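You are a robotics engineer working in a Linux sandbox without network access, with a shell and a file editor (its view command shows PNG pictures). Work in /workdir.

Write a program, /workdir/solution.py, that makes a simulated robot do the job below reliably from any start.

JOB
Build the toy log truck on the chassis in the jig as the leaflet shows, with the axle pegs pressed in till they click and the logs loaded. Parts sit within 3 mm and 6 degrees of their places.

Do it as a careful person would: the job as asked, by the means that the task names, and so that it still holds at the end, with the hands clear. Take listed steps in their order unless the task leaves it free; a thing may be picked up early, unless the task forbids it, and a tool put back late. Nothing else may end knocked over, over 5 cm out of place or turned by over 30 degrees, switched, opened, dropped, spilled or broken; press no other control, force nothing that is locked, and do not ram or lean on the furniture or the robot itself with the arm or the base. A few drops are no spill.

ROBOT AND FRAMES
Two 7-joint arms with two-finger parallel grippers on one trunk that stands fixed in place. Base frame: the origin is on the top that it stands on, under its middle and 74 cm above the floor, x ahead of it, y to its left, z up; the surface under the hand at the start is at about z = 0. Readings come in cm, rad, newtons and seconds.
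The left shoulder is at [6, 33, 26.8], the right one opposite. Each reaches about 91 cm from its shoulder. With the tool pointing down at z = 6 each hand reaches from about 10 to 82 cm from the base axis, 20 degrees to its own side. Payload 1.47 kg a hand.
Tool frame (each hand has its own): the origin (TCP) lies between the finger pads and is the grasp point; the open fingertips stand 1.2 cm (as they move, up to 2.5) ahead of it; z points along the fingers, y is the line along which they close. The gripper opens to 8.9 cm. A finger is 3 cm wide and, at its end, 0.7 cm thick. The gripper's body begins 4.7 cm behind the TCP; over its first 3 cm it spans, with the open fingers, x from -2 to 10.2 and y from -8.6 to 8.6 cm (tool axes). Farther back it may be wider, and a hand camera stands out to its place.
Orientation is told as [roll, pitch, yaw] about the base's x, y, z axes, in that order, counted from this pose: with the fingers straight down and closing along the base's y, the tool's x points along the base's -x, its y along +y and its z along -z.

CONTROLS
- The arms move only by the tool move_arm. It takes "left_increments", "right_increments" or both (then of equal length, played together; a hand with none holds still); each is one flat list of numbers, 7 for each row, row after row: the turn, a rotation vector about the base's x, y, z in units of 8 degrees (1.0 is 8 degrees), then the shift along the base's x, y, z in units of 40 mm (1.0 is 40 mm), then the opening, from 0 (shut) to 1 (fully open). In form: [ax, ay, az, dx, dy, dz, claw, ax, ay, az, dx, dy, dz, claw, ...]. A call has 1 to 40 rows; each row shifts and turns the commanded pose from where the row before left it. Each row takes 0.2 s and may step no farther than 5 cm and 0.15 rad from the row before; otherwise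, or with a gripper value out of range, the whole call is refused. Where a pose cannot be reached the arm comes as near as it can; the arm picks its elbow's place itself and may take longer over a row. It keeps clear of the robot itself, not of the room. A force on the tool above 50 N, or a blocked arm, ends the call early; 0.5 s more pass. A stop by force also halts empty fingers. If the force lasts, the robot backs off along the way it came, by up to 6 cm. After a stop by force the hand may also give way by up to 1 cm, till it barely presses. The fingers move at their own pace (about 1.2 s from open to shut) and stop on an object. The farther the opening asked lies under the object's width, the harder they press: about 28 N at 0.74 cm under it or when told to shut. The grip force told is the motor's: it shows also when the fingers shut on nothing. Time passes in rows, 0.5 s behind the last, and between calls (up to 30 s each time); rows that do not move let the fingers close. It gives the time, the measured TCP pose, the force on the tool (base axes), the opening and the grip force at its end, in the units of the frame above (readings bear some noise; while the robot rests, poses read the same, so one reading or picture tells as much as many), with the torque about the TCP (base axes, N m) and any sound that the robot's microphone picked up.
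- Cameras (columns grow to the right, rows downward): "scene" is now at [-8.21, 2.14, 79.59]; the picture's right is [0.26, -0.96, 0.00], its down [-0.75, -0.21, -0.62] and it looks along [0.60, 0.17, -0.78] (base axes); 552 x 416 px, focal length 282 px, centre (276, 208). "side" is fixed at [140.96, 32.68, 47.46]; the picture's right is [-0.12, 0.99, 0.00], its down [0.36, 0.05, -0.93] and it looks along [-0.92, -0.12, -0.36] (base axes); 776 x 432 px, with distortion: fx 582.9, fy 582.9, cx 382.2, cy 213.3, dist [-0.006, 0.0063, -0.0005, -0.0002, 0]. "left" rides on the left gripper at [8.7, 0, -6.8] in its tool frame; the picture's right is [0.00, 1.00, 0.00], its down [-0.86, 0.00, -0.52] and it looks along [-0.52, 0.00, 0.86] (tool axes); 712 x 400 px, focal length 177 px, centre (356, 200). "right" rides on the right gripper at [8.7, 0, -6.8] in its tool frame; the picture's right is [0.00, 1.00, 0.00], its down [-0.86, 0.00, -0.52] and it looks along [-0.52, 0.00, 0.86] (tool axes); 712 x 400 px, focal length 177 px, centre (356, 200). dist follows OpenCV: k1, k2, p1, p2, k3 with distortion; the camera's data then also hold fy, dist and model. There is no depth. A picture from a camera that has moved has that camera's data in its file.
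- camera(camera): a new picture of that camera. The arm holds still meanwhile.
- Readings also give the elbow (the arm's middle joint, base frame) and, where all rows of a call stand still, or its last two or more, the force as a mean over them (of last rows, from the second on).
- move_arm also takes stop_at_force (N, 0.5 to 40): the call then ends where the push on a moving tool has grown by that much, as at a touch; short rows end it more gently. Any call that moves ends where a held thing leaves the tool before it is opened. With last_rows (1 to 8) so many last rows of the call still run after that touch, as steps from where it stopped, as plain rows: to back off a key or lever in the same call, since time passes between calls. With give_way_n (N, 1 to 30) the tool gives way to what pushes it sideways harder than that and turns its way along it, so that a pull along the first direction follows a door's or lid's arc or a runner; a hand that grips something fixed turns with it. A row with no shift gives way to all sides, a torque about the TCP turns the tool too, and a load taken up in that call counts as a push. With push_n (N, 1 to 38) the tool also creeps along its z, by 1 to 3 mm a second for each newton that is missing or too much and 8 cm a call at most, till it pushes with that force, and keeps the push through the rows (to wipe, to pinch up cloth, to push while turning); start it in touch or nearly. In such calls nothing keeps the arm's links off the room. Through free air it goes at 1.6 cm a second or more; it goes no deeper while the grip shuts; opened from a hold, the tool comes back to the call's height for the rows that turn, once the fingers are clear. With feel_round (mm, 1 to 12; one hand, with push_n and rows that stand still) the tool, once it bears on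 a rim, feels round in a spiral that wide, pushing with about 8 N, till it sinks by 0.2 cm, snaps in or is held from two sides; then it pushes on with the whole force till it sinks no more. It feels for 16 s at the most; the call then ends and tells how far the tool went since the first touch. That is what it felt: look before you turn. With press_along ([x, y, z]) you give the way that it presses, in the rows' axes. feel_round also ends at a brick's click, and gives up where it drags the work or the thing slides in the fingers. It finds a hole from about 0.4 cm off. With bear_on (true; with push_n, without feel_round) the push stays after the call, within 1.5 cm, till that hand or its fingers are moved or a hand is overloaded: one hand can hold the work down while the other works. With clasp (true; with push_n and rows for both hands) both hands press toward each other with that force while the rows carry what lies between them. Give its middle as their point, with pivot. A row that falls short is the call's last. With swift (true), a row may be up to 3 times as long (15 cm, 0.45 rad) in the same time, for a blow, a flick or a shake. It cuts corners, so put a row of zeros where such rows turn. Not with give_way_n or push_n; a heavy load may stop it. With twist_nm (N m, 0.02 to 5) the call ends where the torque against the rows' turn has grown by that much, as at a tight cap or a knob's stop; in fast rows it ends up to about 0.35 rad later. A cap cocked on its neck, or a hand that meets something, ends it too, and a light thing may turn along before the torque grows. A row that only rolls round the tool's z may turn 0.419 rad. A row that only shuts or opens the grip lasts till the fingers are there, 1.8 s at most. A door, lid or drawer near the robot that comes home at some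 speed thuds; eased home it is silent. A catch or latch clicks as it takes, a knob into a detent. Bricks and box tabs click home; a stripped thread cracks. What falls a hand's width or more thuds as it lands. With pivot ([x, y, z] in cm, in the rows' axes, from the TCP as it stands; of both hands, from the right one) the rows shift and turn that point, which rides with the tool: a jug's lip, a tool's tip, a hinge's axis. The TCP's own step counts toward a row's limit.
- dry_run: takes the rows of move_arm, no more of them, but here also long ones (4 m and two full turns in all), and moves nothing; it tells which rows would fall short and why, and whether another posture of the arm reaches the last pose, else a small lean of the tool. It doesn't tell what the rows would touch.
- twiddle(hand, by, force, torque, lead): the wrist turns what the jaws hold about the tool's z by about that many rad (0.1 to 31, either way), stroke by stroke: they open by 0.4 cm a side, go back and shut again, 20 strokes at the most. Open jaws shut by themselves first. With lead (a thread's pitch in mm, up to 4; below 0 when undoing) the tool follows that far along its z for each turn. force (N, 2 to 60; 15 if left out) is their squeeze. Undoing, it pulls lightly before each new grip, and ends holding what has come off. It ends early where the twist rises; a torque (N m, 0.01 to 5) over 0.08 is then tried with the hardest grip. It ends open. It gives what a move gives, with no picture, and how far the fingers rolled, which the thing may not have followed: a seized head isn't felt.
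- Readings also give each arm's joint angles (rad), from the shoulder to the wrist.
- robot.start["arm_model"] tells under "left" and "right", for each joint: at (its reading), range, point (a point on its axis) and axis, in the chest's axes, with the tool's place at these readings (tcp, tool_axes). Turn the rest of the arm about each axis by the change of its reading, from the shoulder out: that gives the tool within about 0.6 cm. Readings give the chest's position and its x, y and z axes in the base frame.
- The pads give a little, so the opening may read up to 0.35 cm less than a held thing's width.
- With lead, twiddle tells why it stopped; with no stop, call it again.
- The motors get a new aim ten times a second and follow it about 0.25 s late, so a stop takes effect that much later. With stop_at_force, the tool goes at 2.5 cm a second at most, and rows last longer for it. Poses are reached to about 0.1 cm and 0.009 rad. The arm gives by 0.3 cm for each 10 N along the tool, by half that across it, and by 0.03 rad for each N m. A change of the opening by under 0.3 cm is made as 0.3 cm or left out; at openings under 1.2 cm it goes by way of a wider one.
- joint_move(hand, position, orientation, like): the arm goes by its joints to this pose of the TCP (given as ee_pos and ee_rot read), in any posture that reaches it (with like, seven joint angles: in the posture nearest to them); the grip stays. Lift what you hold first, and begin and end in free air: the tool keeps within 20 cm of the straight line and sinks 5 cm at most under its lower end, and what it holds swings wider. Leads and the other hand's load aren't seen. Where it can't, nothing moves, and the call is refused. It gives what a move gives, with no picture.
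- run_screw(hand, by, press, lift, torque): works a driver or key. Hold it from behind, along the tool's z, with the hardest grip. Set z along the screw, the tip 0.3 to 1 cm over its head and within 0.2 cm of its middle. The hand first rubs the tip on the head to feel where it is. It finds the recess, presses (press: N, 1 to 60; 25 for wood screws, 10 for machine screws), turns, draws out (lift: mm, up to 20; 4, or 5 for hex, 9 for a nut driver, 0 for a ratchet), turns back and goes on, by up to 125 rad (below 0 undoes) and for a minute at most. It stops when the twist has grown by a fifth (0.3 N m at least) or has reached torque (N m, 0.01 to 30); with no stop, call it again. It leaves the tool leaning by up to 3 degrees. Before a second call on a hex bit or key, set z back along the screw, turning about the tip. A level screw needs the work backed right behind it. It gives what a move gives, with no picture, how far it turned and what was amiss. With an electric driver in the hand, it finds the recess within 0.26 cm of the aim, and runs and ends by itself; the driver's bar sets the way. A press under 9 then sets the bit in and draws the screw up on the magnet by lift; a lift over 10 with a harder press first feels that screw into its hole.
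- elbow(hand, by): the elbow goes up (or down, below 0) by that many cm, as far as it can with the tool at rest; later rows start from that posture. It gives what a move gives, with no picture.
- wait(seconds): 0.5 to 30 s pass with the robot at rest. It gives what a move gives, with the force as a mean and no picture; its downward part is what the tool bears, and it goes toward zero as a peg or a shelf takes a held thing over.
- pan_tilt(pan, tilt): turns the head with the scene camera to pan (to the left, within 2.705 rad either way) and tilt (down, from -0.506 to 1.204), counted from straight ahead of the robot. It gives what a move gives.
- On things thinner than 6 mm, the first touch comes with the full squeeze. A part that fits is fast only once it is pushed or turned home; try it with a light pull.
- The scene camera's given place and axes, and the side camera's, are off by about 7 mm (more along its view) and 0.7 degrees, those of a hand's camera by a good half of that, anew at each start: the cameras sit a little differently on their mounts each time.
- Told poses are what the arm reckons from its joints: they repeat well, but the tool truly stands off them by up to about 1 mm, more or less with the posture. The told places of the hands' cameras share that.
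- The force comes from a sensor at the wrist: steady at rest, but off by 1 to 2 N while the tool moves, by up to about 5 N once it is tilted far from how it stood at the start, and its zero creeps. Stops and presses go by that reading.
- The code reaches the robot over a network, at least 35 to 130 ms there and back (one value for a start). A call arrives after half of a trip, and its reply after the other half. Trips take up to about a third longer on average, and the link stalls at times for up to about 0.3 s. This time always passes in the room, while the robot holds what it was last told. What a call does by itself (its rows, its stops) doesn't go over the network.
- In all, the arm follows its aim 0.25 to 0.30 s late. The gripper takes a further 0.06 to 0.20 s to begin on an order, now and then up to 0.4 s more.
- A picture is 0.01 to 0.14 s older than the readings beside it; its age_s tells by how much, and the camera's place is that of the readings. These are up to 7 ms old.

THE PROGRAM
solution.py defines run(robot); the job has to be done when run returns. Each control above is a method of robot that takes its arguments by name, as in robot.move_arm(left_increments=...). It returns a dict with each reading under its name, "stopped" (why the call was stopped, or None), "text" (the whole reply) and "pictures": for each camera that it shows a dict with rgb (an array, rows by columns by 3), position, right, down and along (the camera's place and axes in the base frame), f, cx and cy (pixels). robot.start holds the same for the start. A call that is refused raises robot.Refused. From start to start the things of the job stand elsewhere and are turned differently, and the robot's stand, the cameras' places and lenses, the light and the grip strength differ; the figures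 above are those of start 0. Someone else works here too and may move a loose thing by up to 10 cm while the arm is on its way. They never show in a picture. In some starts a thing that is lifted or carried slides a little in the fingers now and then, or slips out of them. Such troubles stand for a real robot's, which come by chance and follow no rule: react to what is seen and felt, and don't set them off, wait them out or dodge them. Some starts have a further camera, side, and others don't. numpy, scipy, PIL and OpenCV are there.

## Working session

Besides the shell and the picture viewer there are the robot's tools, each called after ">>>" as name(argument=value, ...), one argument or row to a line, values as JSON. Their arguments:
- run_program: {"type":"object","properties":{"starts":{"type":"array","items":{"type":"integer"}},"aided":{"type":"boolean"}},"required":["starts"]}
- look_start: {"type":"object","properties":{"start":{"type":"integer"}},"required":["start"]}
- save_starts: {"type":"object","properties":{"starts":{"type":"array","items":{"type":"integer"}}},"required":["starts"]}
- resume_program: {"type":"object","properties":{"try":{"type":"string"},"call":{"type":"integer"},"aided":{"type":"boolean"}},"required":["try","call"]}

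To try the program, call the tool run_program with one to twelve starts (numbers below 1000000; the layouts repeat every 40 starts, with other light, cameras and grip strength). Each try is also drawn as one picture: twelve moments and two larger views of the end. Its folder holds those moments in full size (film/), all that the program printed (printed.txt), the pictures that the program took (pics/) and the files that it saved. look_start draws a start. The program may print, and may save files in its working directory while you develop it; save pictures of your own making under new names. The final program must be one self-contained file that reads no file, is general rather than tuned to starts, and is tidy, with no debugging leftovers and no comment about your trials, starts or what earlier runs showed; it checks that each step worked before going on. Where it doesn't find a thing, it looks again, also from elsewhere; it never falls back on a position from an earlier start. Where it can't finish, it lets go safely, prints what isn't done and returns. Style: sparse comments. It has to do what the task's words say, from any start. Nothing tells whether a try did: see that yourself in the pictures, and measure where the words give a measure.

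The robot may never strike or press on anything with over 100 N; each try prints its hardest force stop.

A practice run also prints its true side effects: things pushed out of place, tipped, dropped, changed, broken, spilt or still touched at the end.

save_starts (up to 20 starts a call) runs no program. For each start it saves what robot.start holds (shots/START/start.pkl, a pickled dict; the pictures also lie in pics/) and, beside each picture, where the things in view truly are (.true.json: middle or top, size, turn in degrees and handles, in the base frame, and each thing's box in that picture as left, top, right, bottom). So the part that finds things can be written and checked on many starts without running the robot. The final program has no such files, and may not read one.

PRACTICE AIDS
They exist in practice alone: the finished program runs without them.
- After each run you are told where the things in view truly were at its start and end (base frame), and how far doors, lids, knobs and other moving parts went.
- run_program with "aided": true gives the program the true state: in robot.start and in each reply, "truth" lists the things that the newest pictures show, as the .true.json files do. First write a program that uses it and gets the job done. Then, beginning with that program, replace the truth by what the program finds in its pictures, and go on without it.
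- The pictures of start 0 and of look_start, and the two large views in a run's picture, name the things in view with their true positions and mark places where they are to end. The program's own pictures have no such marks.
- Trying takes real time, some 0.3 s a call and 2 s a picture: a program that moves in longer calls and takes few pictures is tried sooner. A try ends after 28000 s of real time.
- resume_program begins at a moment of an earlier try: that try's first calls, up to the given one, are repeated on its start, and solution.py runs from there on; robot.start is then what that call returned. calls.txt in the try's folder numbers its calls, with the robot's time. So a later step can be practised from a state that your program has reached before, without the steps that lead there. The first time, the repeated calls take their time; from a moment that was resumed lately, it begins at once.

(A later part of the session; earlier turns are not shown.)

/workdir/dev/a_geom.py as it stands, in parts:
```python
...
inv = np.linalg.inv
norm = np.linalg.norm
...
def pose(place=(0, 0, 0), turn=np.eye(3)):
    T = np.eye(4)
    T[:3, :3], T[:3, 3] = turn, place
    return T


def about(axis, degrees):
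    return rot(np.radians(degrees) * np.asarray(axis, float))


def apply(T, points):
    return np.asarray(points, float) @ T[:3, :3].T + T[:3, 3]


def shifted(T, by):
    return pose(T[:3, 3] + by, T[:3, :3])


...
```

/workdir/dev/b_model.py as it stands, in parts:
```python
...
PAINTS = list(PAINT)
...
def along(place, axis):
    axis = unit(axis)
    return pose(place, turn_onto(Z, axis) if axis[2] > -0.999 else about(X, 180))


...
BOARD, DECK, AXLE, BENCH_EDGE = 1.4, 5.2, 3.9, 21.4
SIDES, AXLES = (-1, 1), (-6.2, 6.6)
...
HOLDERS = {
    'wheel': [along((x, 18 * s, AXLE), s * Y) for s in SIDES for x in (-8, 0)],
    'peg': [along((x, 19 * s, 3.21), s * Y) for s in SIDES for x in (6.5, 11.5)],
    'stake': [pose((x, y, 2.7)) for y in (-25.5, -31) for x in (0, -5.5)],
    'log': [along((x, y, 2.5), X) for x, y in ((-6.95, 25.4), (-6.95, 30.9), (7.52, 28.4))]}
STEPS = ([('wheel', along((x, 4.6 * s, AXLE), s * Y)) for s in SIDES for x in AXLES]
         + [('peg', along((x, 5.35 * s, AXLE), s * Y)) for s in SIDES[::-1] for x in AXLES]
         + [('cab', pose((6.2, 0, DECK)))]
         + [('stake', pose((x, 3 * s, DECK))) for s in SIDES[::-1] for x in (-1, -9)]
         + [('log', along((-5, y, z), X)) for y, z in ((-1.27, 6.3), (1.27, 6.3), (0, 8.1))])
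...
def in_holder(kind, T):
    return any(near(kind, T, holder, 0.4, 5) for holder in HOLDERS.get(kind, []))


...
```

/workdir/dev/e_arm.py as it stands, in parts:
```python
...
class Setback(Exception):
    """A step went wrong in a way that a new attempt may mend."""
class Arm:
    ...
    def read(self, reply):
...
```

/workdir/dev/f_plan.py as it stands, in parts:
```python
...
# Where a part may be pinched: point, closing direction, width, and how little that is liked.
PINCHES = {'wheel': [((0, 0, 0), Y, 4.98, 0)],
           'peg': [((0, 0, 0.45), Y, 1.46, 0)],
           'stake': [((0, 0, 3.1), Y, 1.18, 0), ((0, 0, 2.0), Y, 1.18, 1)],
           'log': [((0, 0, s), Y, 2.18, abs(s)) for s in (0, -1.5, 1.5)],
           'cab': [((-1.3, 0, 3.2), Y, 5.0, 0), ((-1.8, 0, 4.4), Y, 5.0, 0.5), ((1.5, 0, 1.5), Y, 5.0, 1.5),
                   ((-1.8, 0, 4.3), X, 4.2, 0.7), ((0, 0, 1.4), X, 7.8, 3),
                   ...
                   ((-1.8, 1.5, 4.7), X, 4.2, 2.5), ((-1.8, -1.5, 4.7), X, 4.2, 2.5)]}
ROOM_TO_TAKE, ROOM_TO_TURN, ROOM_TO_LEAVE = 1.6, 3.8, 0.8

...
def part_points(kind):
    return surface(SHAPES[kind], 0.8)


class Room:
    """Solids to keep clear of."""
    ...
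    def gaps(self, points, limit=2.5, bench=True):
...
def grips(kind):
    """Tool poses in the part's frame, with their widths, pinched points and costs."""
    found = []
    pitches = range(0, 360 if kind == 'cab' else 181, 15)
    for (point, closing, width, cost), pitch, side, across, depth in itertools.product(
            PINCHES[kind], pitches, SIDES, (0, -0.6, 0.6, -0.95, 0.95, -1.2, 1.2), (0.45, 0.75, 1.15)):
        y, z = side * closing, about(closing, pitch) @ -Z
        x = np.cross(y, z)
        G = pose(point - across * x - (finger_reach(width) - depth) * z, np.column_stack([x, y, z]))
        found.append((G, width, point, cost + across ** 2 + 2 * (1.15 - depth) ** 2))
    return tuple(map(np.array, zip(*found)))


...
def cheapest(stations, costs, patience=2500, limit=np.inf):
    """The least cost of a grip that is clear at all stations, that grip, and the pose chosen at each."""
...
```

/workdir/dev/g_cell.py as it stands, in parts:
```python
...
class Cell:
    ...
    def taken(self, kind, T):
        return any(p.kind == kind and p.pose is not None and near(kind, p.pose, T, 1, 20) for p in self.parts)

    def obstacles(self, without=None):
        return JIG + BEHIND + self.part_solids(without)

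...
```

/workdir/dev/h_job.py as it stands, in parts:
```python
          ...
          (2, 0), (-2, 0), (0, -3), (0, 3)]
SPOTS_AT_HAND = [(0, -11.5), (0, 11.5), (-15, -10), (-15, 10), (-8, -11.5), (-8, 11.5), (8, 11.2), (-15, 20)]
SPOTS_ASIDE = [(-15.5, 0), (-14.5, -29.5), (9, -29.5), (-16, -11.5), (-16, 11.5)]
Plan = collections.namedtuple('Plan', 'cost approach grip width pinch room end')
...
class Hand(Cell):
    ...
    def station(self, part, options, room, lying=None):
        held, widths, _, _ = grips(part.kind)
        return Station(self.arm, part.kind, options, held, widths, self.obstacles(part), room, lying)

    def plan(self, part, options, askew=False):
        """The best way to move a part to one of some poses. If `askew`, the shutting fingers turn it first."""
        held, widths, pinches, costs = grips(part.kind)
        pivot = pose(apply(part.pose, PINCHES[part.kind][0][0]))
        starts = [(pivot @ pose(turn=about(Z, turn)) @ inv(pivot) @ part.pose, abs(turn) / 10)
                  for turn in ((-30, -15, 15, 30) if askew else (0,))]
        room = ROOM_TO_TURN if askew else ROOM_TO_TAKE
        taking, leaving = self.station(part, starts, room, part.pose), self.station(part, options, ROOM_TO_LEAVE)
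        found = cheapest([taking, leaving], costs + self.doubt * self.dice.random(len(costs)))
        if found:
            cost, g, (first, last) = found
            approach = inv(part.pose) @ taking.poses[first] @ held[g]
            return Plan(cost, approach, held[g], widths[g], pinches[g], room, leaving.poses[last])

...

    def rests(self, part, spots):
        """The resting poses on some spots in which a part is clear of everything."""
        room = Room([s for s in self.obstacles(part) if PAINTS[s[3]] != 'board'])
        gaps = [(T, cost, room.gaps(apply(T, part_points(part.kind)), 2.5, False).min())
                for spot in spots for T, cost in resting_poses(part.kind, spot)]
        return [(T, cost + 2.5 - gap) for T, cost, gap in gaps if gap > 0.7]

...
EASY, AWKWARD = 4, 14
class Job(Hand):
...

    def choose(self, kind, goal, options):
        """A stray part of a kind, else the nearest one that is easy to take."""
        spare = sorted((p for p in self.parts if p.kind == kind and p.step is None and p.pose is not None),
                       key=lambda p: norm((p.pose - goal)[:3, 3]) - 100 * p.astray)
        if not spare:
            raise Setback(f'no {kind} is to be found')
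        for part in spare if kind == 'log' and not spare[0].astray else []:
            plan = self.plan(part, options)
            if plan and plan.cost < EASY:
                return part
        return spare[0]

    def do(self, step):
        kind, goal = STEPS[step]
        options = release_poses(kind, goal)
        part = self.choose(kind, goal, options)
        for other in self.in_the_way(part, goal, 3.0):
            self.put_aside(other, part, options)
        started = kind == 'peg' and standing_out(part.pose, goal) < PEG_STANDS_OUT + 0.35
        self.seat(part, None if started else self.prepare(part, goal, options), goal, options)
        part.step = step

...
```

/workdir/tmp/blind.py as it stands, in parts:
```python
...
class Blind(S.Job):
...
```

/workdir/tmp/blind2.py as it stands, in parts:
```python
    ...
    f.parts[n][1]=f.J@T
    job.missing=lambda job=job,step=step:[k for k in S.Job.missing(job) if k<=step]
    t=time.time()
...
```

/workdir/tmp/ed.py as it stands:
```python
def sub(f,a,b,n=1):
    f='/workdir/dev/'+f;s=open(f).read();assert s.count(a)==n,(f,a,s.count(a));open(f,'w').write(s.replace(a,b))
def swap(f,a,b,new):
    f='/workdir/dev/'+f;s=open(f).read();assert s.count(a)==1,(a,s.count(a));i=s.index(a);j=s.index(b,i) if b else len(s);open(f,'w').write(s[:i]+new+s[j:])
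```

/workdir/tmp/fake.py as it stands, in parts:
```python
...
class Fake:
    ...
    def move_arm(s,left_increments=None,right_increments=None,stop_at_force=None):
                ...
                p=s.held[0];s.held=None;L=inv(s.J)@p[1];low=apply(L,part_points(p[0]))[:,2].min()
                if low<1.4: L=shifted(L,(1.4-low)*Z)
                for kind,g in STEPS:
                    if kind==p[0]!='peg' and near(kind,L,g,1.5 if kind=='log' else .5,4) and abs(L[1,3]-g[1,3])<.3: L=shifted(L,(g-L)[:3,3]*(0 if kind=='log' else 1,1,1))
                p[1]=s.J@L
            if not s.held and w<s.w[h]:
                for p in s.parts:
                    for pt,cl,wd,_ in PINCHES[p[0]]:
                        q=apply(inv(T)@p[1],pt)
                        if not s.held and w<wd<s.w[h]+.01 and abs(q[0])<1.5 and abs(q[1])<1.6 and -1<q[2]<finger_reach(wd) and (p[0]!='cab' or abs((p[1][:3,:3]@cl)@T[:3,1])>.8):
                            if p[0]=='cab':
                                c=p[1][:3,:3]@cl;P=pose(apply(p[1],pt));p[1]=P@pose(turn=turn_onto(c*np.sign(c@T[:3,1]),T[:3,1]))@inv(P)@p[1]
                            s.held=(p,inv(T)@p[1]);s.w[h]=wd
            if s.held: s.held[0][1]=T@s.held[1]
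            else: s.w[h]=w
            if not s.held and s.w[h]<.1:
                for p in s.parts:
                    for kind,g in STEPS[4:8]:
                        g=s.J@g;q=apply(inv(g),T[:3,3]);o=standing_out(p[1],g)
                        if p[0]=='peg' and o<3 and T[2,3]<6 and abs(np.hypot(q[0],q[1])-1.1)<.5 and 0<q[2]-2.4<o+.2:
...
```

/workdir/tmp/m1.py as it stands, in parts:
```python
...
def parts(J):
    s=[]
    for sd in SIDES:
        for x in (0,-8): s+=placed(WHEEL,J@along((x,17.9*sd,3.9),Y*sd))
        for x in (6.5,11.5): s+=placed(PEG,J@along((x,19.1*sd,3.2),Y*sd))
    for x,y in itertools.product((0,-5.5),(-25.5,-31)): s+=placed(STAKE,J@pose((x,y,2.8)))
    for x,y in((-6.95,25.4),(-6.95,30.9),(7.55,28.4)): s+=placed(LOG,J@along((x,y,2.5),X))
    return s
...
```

```bash
cd /workdir && export OMP_NUM_THREADS=1 OPENBLAS_NUM_THREADS=1 && pkill -f blind2; sleep 1; pkill -f blind2; cat > tmp/b4.py <<'E'
import sys;lay=int(sys.argv[1]);step=int(sys.argv[2]);sys.argv=sys.argv[:1]
exec(open('/workdir/tmp/blind.py').read())
np.set_printoptions(precision=2,suppress=True,linewidth=200)
f=Fake(lay);job=Blind(f);job.jig=job.arm.frame=f.J
print('shoulder',apply(inv(f.J),job.arm.shoulder))
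for k in range(step): job.parts[k].pose=STEPS[k][1]
part=job.parts[step]
held,widths,pinches,costs=grips('wheel')
part.pose=pose((0,60,2))
holders=[(T,5) for T in HOLDERS['wheel'] if not job.taken('wheel',T)]
for name,opts in [('goal',[(STEPS[step][1],0)]),('holders',holders)]:
  l=job.station(part,opts,.8)
  print(name)
  for x in (19,17.5,12,9,6,3,0,-4,-8,-12,-15,-17):
    row=''
    for y in range(-32,33,4):
        part.pose=pose((x,y,2.1 if x<15 else .7))
        if Room([s for s in job.obstacles(part) if PAINTS[s[3]]!='board']).gaps(apply(part.pose,part_points('wheel')),1,False).min()<.3: row+='   #';continue
        t=job.station(part,[(part.pose,0)],1.6)
        r=cheapest([t,l],costs,2500)
        row+=f'{r[0]:4.0f}' if r else '   .'
    print(f'{x:5}',row)
E
python3 tmp/b4.py 1 0 > tmp/o1 & python3 tmp/b4.py 1 3 > tmp/o2; wait; cat tmp/o1 tmp/o2
```

```text
shoulder [-25.85  42.1   26.8 ]
goal
   19    .   .  12  11  11  11  11  11  11  11  11  11  11  11  11  11  11
 17.5    .   .   .   .   .   .   .   .   .  13  12  12  11  11  11   .   .
   12   14  12  13   #   #   .  11   #   #   #  11  12   #   #  12   #   #
    9   13   .   .   #   #   .   #   #   #   #   #  12   #   #   .   #   #
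    6   14   .   .   #   #   .   #   #   #   #   #   .   #   #   .   #   #
    3    #   #   #   #   #   .   .   #   #   #   .   .   #   #   .   #   #
    0    #   #   #   #   #   .   .   #   #   #   .   .   #   #   #   #   #
   -4    #   #   #   #   #   .   #   #   #   #   #   .   #   #   #   #   #
   -8    #   #   #   #   #   .   #   #   #   #   #   .   #   #   #   #   #
  -12    .   .   .   #   #   .   .   #   #   #   .   .   #   #   #   #   #
  -15    .   .   .  12  11  14  15   .   .   .   .   .   .   .   #   .   #
  -17    .   .  12  11  11  11  14   .   .   .   .   .   .   .   .   .   .
holders
   19    .   .   .   .   .   .   .   .   .   .   .   .   .   .   .   .   .
 17.5    .   .   .   .   .   .   .   .   .   .   .   .   .   .   .   .   .
   12    .   .   .   #   #   .   .   #   #   #   .   .   #   #   .   #   #
    9    .   .   .   #   #   .   #   #   #   #   #   .   #   #   .   #   #
    6    .   .   .   #   #   .   #   #   #   #   #   .   #   #   .   #   #
    3    #   #   #   #   #   .   .   #   #   #   .   .   #   #   .   #   #
    0    #   #   #   #   #   .   .   #   #   #   .   .   #   #   #   #   #
   -4    #   #   #   #   #   .   #   #   #   #   #   .   #   #   #   #   #
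   -8    #   #   #   #   #   .   #   #   #   #   #   .   #   #   #   #   #
  -12    .   .   .   #   #   .   .   #   #   #   .   .   #   #   #   #   #
  -15    .   .   .   .   .   .   .   .   .   .   .   .   .   .   #   .   #
  -17    .   .   .   .   .   .   .   .   .   .   .   .   .   .   .   .   .
shoulder [-25.85  42.1   26.8 ]
goal
   19    .   .   .   .   .   .   .   .   .   .   .   .   .   .   .   .   .
 17.5    .   .   .   .   .   .   .   .   .   .   .   .   .   .   .   .   .
   12    .   .   .   #   #   .   .   #   #   #   .   .   #   #   .   #   #
    9    .   .   .   #   #   .   #   #   #   #   #   .   #   #   .   #   #
    6    .   .   .   #   #   .   #   #   #   #   #   .   #   #   .   #   #
    3    #   #   #   #   #   .   .   #   #   #   .   .   #   #   .   #   #
    0    #   #   #   #   #   .   .   #   #   #   .   .   #   #   #   #   #
   -4    #   #   #   #   #   .   #   #   #   #   #   .   #   #   #   #   #
   -8    #   #   #   #   #   .   #   #   #   #   #   .   #   #   #   #   #
  -12    .   .   .   #   #   .   .   #   #   #   .   .   #   #   #   #   #
  -15    .   .   .   .   .   .   .   .   .   .   .   .   .   .   #   .   #
  -17    .   .   .   .   .   .   .   .   .   .   .   .   .   .   .   .   .
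holders
   19    .   .   .   .   .   .   .   .   .   .   .   .   .   .   .   .   .
 17.5    .   .   .   .   .   .   .   .   .   .   .   .   .   .   .   .   .
   12    .   .   .   #   #   .   .   #   #   #   .   .   #   #   .   #   #
    9    .   .   .   #   #   .   #   #   #   #   #   .   #   #   .   #   #
    6    .   .   .   #   #   .   #   #   #   #   #   .   #   #   .   #   #
    3    #   #   #   #   #   .   .   #   #   #   .   .   #   #   .   #   #
    0    #   #   #   #   #   .   .   #   #   #   .   .   #   #   #   #   #
   -4    #   #   #   #   #   .   #   #   #   #   #   .   #   #   #   #   #
   -8    #   #   #   #   #   .   #   #   #   #   #   .   #   #   #   #   #
  -12    .   .   .   #   #   .   .   #   #   #   .   .   #   #   #   #   #
  -15    .   .   .   .   .   .   .   .   .   .   .   .   .   .   #   .   #
  -17    .   .   .   .   .   .   .   .   .   .   .   .   .   .   .   .   .
```

```bash
cd /workdir && export OMP_NUM_THREADS=1 OPENBLAS_NUM_THREADS=1 && python3 - <<'E'
exec(open('/workdir/tmp/ed.py').read())
sub('b_model.py',"""STEPS = ([('wheel', along((x, 4.6 * s, AXLE), s * Y)) for s in SIDES for x in AXLES]
""","""STEPS = ([('wheel', along((AXLES[axle], 4.6 * s, AXLE), s * Y)) for axle, s in ((1, -1), (1, 1), (0, 1), (0, -1))]
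""")
sub('b_model.py',"for s in SIDES[::-1] for x in AXLES]","for s in SIDES for x in AXLES]")
sub('f_plan.py',"""PINCHES = {'wheel': [((0, 0, 0), Y, 4.98, 0)],
           'peg': [((0, 0, 0.45), Y, 1.46, 0)],
           'stake': [((0, 0, 3.1), Y, 1.18, 0), ((0, 0, 2.0), Y, 1.18, 1)],
           'log': [((0, 0, s), Y, 2.18, abs(s)) for s in (0, -1.5, 1.5)],
""","""PINCHES = {'wheel': [((0, 0, 0), Y, 4.98, 0), ((1.7, 0, 0), Z, 1.4, 7)],
           'peg': [((0, 0, 0.45), Y, 1.46, 0), ((0, 0, -1.7), Y, 0.67, 5), ((0, 0, -1.15), Z, 4.5, 7)],
           'stake': [((0, 0, 3.1), Y, 1.18, 0), ((0, 0, 2.0), Y, 1.18, 1), ((0, 0, 0.8), Y, 1.18, 4),
                     ((0, 0, 1.6), Z, 5.4, 7)],
           'log': [((0, 0, s), Y, 2.18, abs(s) + 0.5 * s * s * (abs(s) > 2)) for s in (0, -1.5, 1.5, -3.2, 3.2)],
""")
sub('f_plan.py',"ROOM_TO_TAKE, ROOM_TO_TURN, ROOM_TO_LEAVE = 1.6, 3.8, 0.8","ROOM_TO_TAKE, ROOM_TO_TURN, ROOM_TO_LEAVE, LEAST_ROOM = 1.6, 3.8, 0.8, 0.6")
sub('f_plan.py',"""    pitches = range(0, 360 if kind == 'cab' else 181, 15)
    for (point, closing, width, cost), pitch, side, across, depth in itertools.product(
            PINCHES[kind], pitches, SIDES, (0, -0.6, 0.6, -0.95, 0.95, -1.2, 1.2), (0.45, 0.75, 1.15)):
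        y, z = side * closing, about(closing, pitch) @ -Z
""","""    for (point, closing, width, cost), pitch, side, across, depth in itertools.product(
            PINCHES[kind], range(0, 360 if kind == 'cab' else 181, 15), SIDES,
            (0, -0.6, 0.6, -0.95, 0.95, -1.2, 1.2), (0.35, 0.45, 0.75, 1.15)):
        if closing[2] and pitch or depth < 0.4 and width > 0.8 and not closing[2]:
            continue
        y, z = side * closing, -X if closing[2] else about(closing, pitch) @ -Z
""")
swap('h_job.py',"    def plan(self, part, options, askew=False):","    def rests(",'''    def plan(self, part, options, room=ROOM_TO_TAKE):
        """The best way to move a part to one of some poses. With room to turn, the shutting fingers turn it first."""
        held, widths, pinches, costs = grips(part.kind)
        pivot = pose(apply(part.pose, PINCHES[part.kind][0][0]))
        starts = [(pivot @ pose(turn=about(Z, turn)) @ inv(pivot) @ part.pose, abs(turn) / 10 + 4 * (room == LEAST_ROOM))
                  for turn in ((-30, -15, 15, 30) if room == ROOM_TO_TURN else (0,))]
        taking, leaving = self.station(part, starts, room, part.pose), self.station(part, options, ROOM_TO_LEAVE)
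        found = cheapest([taking, leaving], costs + self.doubt * self.dice.random(len(costs)))
        if found:
            cost, g, (first, last) = found
            approach = inv(part.pose) @ taking.poses[first] @ held[g]
            return Plan(cost, approach, held[g], widths[g], pinches[g], room, leaving.poses[last])

    def plan_to_leave(self, part, stops):
        """As `plan`, for a move that need not be exact."""
        lifted = [(shifted(T, 0.6 * Z), cost + 2.4) for T, cost in stops if part.kind != 'cab' and not in_holder(part.kind, T)]
        rooms = ROOM_TO_TAKE, ROOM_TO_TURN if part.kind == 'cab' else LEAST_ROOM
        plans = [self.plan(part, stops + lifted, room) for room in rooms if stops]
        return min(filter(None, plans), key=lambda plan: plan.cost, default=None)

''')
sub('h_job.py',"SPOTS_AT_HAND = [(0, -11.5), (0, 11.5), (-15, -10), (-15, 10), (-8, -11.5), (-8, 11.5), (8, 11.2), (-15, 20)]",
"""SPOTS_AT_HAND = [(0, -11.5), (0, 11.5), (-15, -10), (-15, 10), (-8, -11.5), (-8, 11.5), (8, 11.2), (-15, 20),
                 (11.3, 10.5), (-16, -18)]""")
swap('h_job.py',"    def choose(self, kind, goal, options):","    def do(self, step):",'''    def choose(self, kind, goal, options):
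        """The nearest part of a kind that is easy to put in, else the nearest one."""
        spare = sorted((p for p in self.parts if p.kind == kind and p.step is None and p.pose is not None),
                       key=lambda p: norm((p.pose - goal)[:3, 3]))
        if not spare:
            raise Setback(f'no {kind} is to be found')
        for part in spare if len(spare) > 1 and norm((spare[0].pose - goal)[:3, 3]) > 3.6 else []:
            plan = self.plan(part, options)
            if plan and plan.cost < (EASY if kind == 'log' else AWKWARD):
                return part
        return min(spare, key=lambda p: kind == 'wheel' and abs(p.pose[2, 2]) > 0.7 and p.pose[2, 3] < DECK)

''')
s=open('/workdir/tmp/blind2.py').read()
s=s.replace("if k<=step]","if k<=steps[-1]]")
open('/workdir/tmp/blind2.py','w').write(s)
s=open('/workdir/tmp/fake.py').read()
s=s.replace("""                        q=apply(inv(T)@p[1],pt)
                        if not s.held and w<wd<s.w[h]+.01 and abs(q[0])<1.5""","""                        q=apply(inv(T)@p[1],pt)
                        if p[0]=='wheel' and cl[2]: q=apply(inv(T)@p[1],(0,0,0))-1.7*Z
                        if p[0]!='cab' and abs(abs(p[1][:3,2]@T[:3,1])-cl[2])>.4: continue
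                        if not s.held and w<wd<s.w[h]+.01 and abs(q[0])<1.5""")
open('/workdir/tmp/fake.py','w').write(s)
E
./mk.sh
nohup sh -c 'for k in wheel stake; do python3 tmp/blind2.py $k 0 20; done' > tmp/b2a.out 2>&1 &
nohup sh -c 'python3 tmp/blind.py 0 11 17 21 25;for k in peg log cab; do python3 tmp/blind2.py $k 0 20; done' > tmp/b2b.out 2>&1 &
sleep 420; cat tmp/b2a.out tmp/b2b.out | cut -c1-170
```

```text
wheel 0 3 [  1.1 -11.4] gap 3.0 ok 128s cpu4 wheel27 wheel11
wheel 1 1 [2.8 8.7] gap 1.3 ok 205s cpu9 wheel28 wheel11
wheel 2 3 [-10.3 -12.6] gap 1.9 ok 96s cpu0 wheel12
wheel 3 3 [-3.3 -8.6] gap 0.8 ok 125s cpu4 wheel28 wheel11
wheel 4 2 [  3.6 -13.4] gap 0.7 ok 148s cpu4 wheel27 wheel11
wheel 5 2 [-6.6  0.5] gap 0.2 FAIL 159s cpu28 SETBACK there is no way to take the wheel
wheel 6 1 [-12.1  -9.1] gap 0.9 ok 199s cpu7 cab@15(c2 l0 s0.80) wheel28 wheel11
wheel 7 3 [ -9.9 -24.2] gap 0.4 ok 156s cpu9 cab@15(c4 l15 s0.93) wheel32 wheel12
wheel 8 2 [-12.9  10.9] gap 3.0 FAIL 173s cpu7 SETBACK there is no way to put the wheel in
wheel 9 1 [-5.   9.2] gap 0.9 ok 203s cpu7 wheel28 wheel11
wheel 10 3 [-13.3 -23.7] gap 3.0 ok 155s cpu7 cab@15(c6A l30 s0.88) wheel28 wheel11
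wheel 11 0 [ 3.9 -1.4] gap 0.1 FAIL 159s cpu38 SETBACK there is no way to take the wheel
wheel 12 2 [ -2.8 -12.9] gap 1.7 ok 144s cpu4 wheel27 wheel11
wheel 13 3 [-1.3 -8.1] gap 1.2 ok 126s cpu4 wheel28 wheel11
wheel 14 0 [ 10.6 -24.1] gap 1.6 ok 181s cpu3 cab@15(c7 l30 s0.96) wheel12
wheel 15 3 [-2.5  1.1] gap 0.2 FAIL 159s cpu29 SETBACK there is no way to put the wheel in
wheel 16 2 [ 1.1 11.8] gap 2.5 ok 184s cpu7 cab@15(c2 l0 s0.80) wheel12
wheel 17 2 [ -6.6 -11.3] gap 3.0 ok 143s cpu4 wheel28 wheel12
wheel 18 3 [-10.5 -14. ] gap 0.6 FAIL 152s cpu7 SETBACK there is no way to put the wheel in
wheel 19 2 [-13.4 -14.3] gap 1.9 ok 121s cpu1 wheel11
stake 0 12 [-9.9  6.6] gap 1.0 ok 122s cpu7 stake35 stake10
stake 1 10 [-12.8   7.1] gap 3.0 ok 167s cpu8 stake34 stake11
stake 2 12 [-11.9 -20.1] gap 1.7 ok 121s cpu6 stake28 stake10
stake 3 12 [-11.5  -5. ] gap 0.4 FAIL 151s cpu36 SETBACK there is no way to put the stake in
stake 4 11 [ 11.  -23.3] gap 2.6 ok 141s cpu6 stake38 stake10
stake 5 11 [-4.9 -8.5] gap 1.8 ok 140s cpu8 stake34 stake11
stake 6 10 [-4.4 13.5] gap 1.9 ok 163s cpu6 stake28 stake12
stake 7 12 [-12.9 -27.1] gap 3.0 ok 118s cpu6 stake37 stake10
stake 8 11 [ -9.5 -28. ] gap 0.3 ok 144s cpu6 stake50 stake11
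stake 9 10 [  3.  -23.7] gap 0.3 ok 162s cpu7 stake40 stake10
stake 10 12 [-14.5  -1.1] gap 0.5 ok 129s cpu6 stake29 stake10
stake 11 9 [ 7.6 -0.6] gap 0.0 FAIL 211s cpu40 SETBACK there is no way to put the stake in
stake 12 11 [  5.2 -20.4] gap 0.1 ok 146s cpu6 stake31 stake10
stake 13 12 [  6.7 -25. ] gap 2.7 ok 118s cpu6 stake40 stake11
stake 14 9 [-12.  -17.5] gap 0.1 ok 187s cpu7 stake28 stake10
stake 15 12 [-10.  -32.1] gap 2.3 ok 121s cpu6 stake31 stake11
stake 16 11 [  4.  -23.1] gap 1.3 ok 144s cpu6 stake34 stake10
stake 17 11 [ -4.8 -11.8] gap 3.0 ok 141s cpu6 stake28 stake10
stake 18 12 [ -2.5 -21.5] gap 0.3 FAIL 145s cpu33 SETBACK there is no way to put the stake in
0 [] 490s cab@5(c5 l16 s0.96) cab@8(c3 l15 s0.91)
11 [] 492s cab@3(c2 l15 s0.75) cab@8(c1 l15 s0.41)
17 [] 488s cab@4(c3 l15 s0.95) cab@8(c3 l15 s0.91) hit4:[-12.7 -28.6   6.4],5.0
21 [] 477s cab@8(c18A l41 s0.96) cab@8(c0 l6 s0.57) hit8:[6.2 8.1 9.5],5.0
25 [] 465s cab@8(c3 l15 s0.93)
peg 0 7 [11.1  6.1] gap 0.9 ok 135s cpu17 peg16
peg 1 5 [ 2.8 -1.3] gap 0.1 FAIL 240s cpu120 SETBACK there is no way to put the peg in
peg 2 7 [  3.7 -11.7] gap 2.2 ok 111s cpu0
peg 3 7 [5.3 9.1] gap 1.7 ok 142s cpu15 peg15
peg 4 6 [-10.6   6.4] gap 1.3 ok 172s cpu6
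peg 5 6 [-11.2   9.2] gap 3.0 ok 145s cpu0
peg 6 5 [-11.3  -6.3] gap 0.6 ok 241s cpu17 cab@15(c2 l0 s0.80) peg13
peg 7 7 [  4.6 -25.2] gap 0.9 ok 107s cpu0
peg 8 6 [ -3.  -21.5] gap 0.6 ok 160s cpu14 peg13
peg 9 5 [-5.  -0.8] gap 0.1 FAIL 208s cpu69 SETBACK there is no way to take the peg
peg 10 7 [1.1 7.2] gap 1.2 ok 110s cpu0
peg 11 4 [ 2.4 -8.9] gap 2.3 ok 250s cpu16 peg9
peg 12 6 [ 11.7 -13.9] gap 0.2 ok 199s cpu19 cab@15(c3 l15 s0.93) peg15
peg 13 7 [  3.  -21.6] gap 0.9 ok 133s cpu14 peg13
peg 14 4 [-17.2 -25.8] gap 3.0 ok 261s cpu17 peg16
peg 15 7 [10.3 11. ] gap 3.0 ok 117s cpu0
peg 16 6 [ 1.1 12.6] gap 2.5 ok 139s cpu0
peg 17 6 [ 10.6 -22.3] gap 1.8 ok 143s cpu0
peg 18 7 [ 11.2 -26.8] gap 3.0 ok 128s cpu14 peg15
peg 19 6 [  9.4 -23.3] gap 2.5 ok 158s cpu1 peg10
log 0 15 [-6.7  9.1] gap 1.7 ok 82s cpu4 log12
log 1 14 [-7.7 22.3] gap 1.9 ok 104s cpu3
log 2 15 [-9.1 23.1] gap 1.3 ok 81s cpu1
log 3 15 [-9.7 28.8] gap 3.0 ok 82s cpu1
log 4 15 [ 4.7 30. ] gap 3.0 ok 81s cpu1
log 5 15 [-8.7 28.3] gap 3.0 ok 86s cpu1
```

```bash
cd /workdir && grep -c truth solution.py && cat tmp/b2b.out | tail -32 | cut -c1-150
```

```text
4
peg 0 7 [11.1  6.1] gap 0.9 ok 135s cpu17 peg16
peg 1 5 [ 2.8 -1.3] gap 0.1 FAIL 240s cpu120 SETBACK there is no way to put the peg in
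peg 2 7 [  3.7 -11.7] gap 2.2 ok 111s cpu0
peg 3 7 [5.3 9.1] gap 1.7 ok 142s cpu15 peg15
peg 4 6 [-10.6   6.4] gap 1.3 ok 172s cpu6
peg 5 6 [-11.2   9.2] gap 3.0 ok 145s cpu0
peg 6 5 [-11.3  -6.3] gap 0.6 ok 241s cpu17 cab@15(c2 l0 s0.80) peg13
peg 7 7 [  4.6 -25.2] gap 0.9 ok 107s cpu0
peg 8 6 [ -3.  -21.5] gap 0.6 ok 160s cpu14 peg13
peg 9 5 [-5.  -0.8] gap 0.1 FAIL 208s cpu69 SETBACK there is no way to take the peg
peg 10 7 [1.1 7.2] gap 1.2 ok 110s cpu0
peg 11 4 [ 2.4 -8.9] gap 2.3 ok 250s cpu16 peg9
peg 12 6 [ 11.7 -13.9] gap 0.2 ok 199s cpu19 cab@15(c3 l15 s0.93) peg15
peg 13 7 [  3.  -21.6] gap 0.9 ok 133s cpu14 peg13
peg 14 4 [-17.2 -25.8] gap 3.0 ok 261s cpu17 peg16
peg 15 7 [10.3 11. ] gap 3.0 ok 117s cpu0
peg 16 6 [ 1.1 12.6] gap 2.5 ok 139s cpu0
peg 17 6 [ 10.6 -22.3] gap 1.8 ok 143s cpu0
peg 18 7 [ 11.2 -26.8] gap 3.0 ok 128s cpu14 peg15
peg 19 6 [  9.4 -23.3] gap 2.5 ok 158s cpu1 peg10
log 0 15 [-6.7  9.1] gap 1.7 ok 82s cpu4 log12
log 1 14 [-7.7 22.3] gap 1.9 ok 104s cpu3
log 2 15 [-9.1 23.1] gap 1.3 ok 81s cpu1
log 3 15 [-9.7 28.8] gap 3.0 ok 82s cpu1
log 4 15 [ 4.7 30. ] gap 3.0 ok 81s cpu1
log 5 15 [-8.7 28.3] gap 3.0 ok 86s cpu1
log 6 14 [-0.4 11.7] gap 0.9 ok 101s cpu4 log10
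log 7 15 [-2.1 16. ] gap 0.2 ok 78s cpu1
log 8 15 [-2.7 25.1] gap 3.0 ok 82s cpu1
log 9 14 [-3.9 27.2] gap 1.3 ok 103s cpu3
log 10 15 [-12.7  23. ] gap 3.0 ok 85s cpu1
log 11 13 [-3. 25.] gap 0.0 ok 126s cpu4
```

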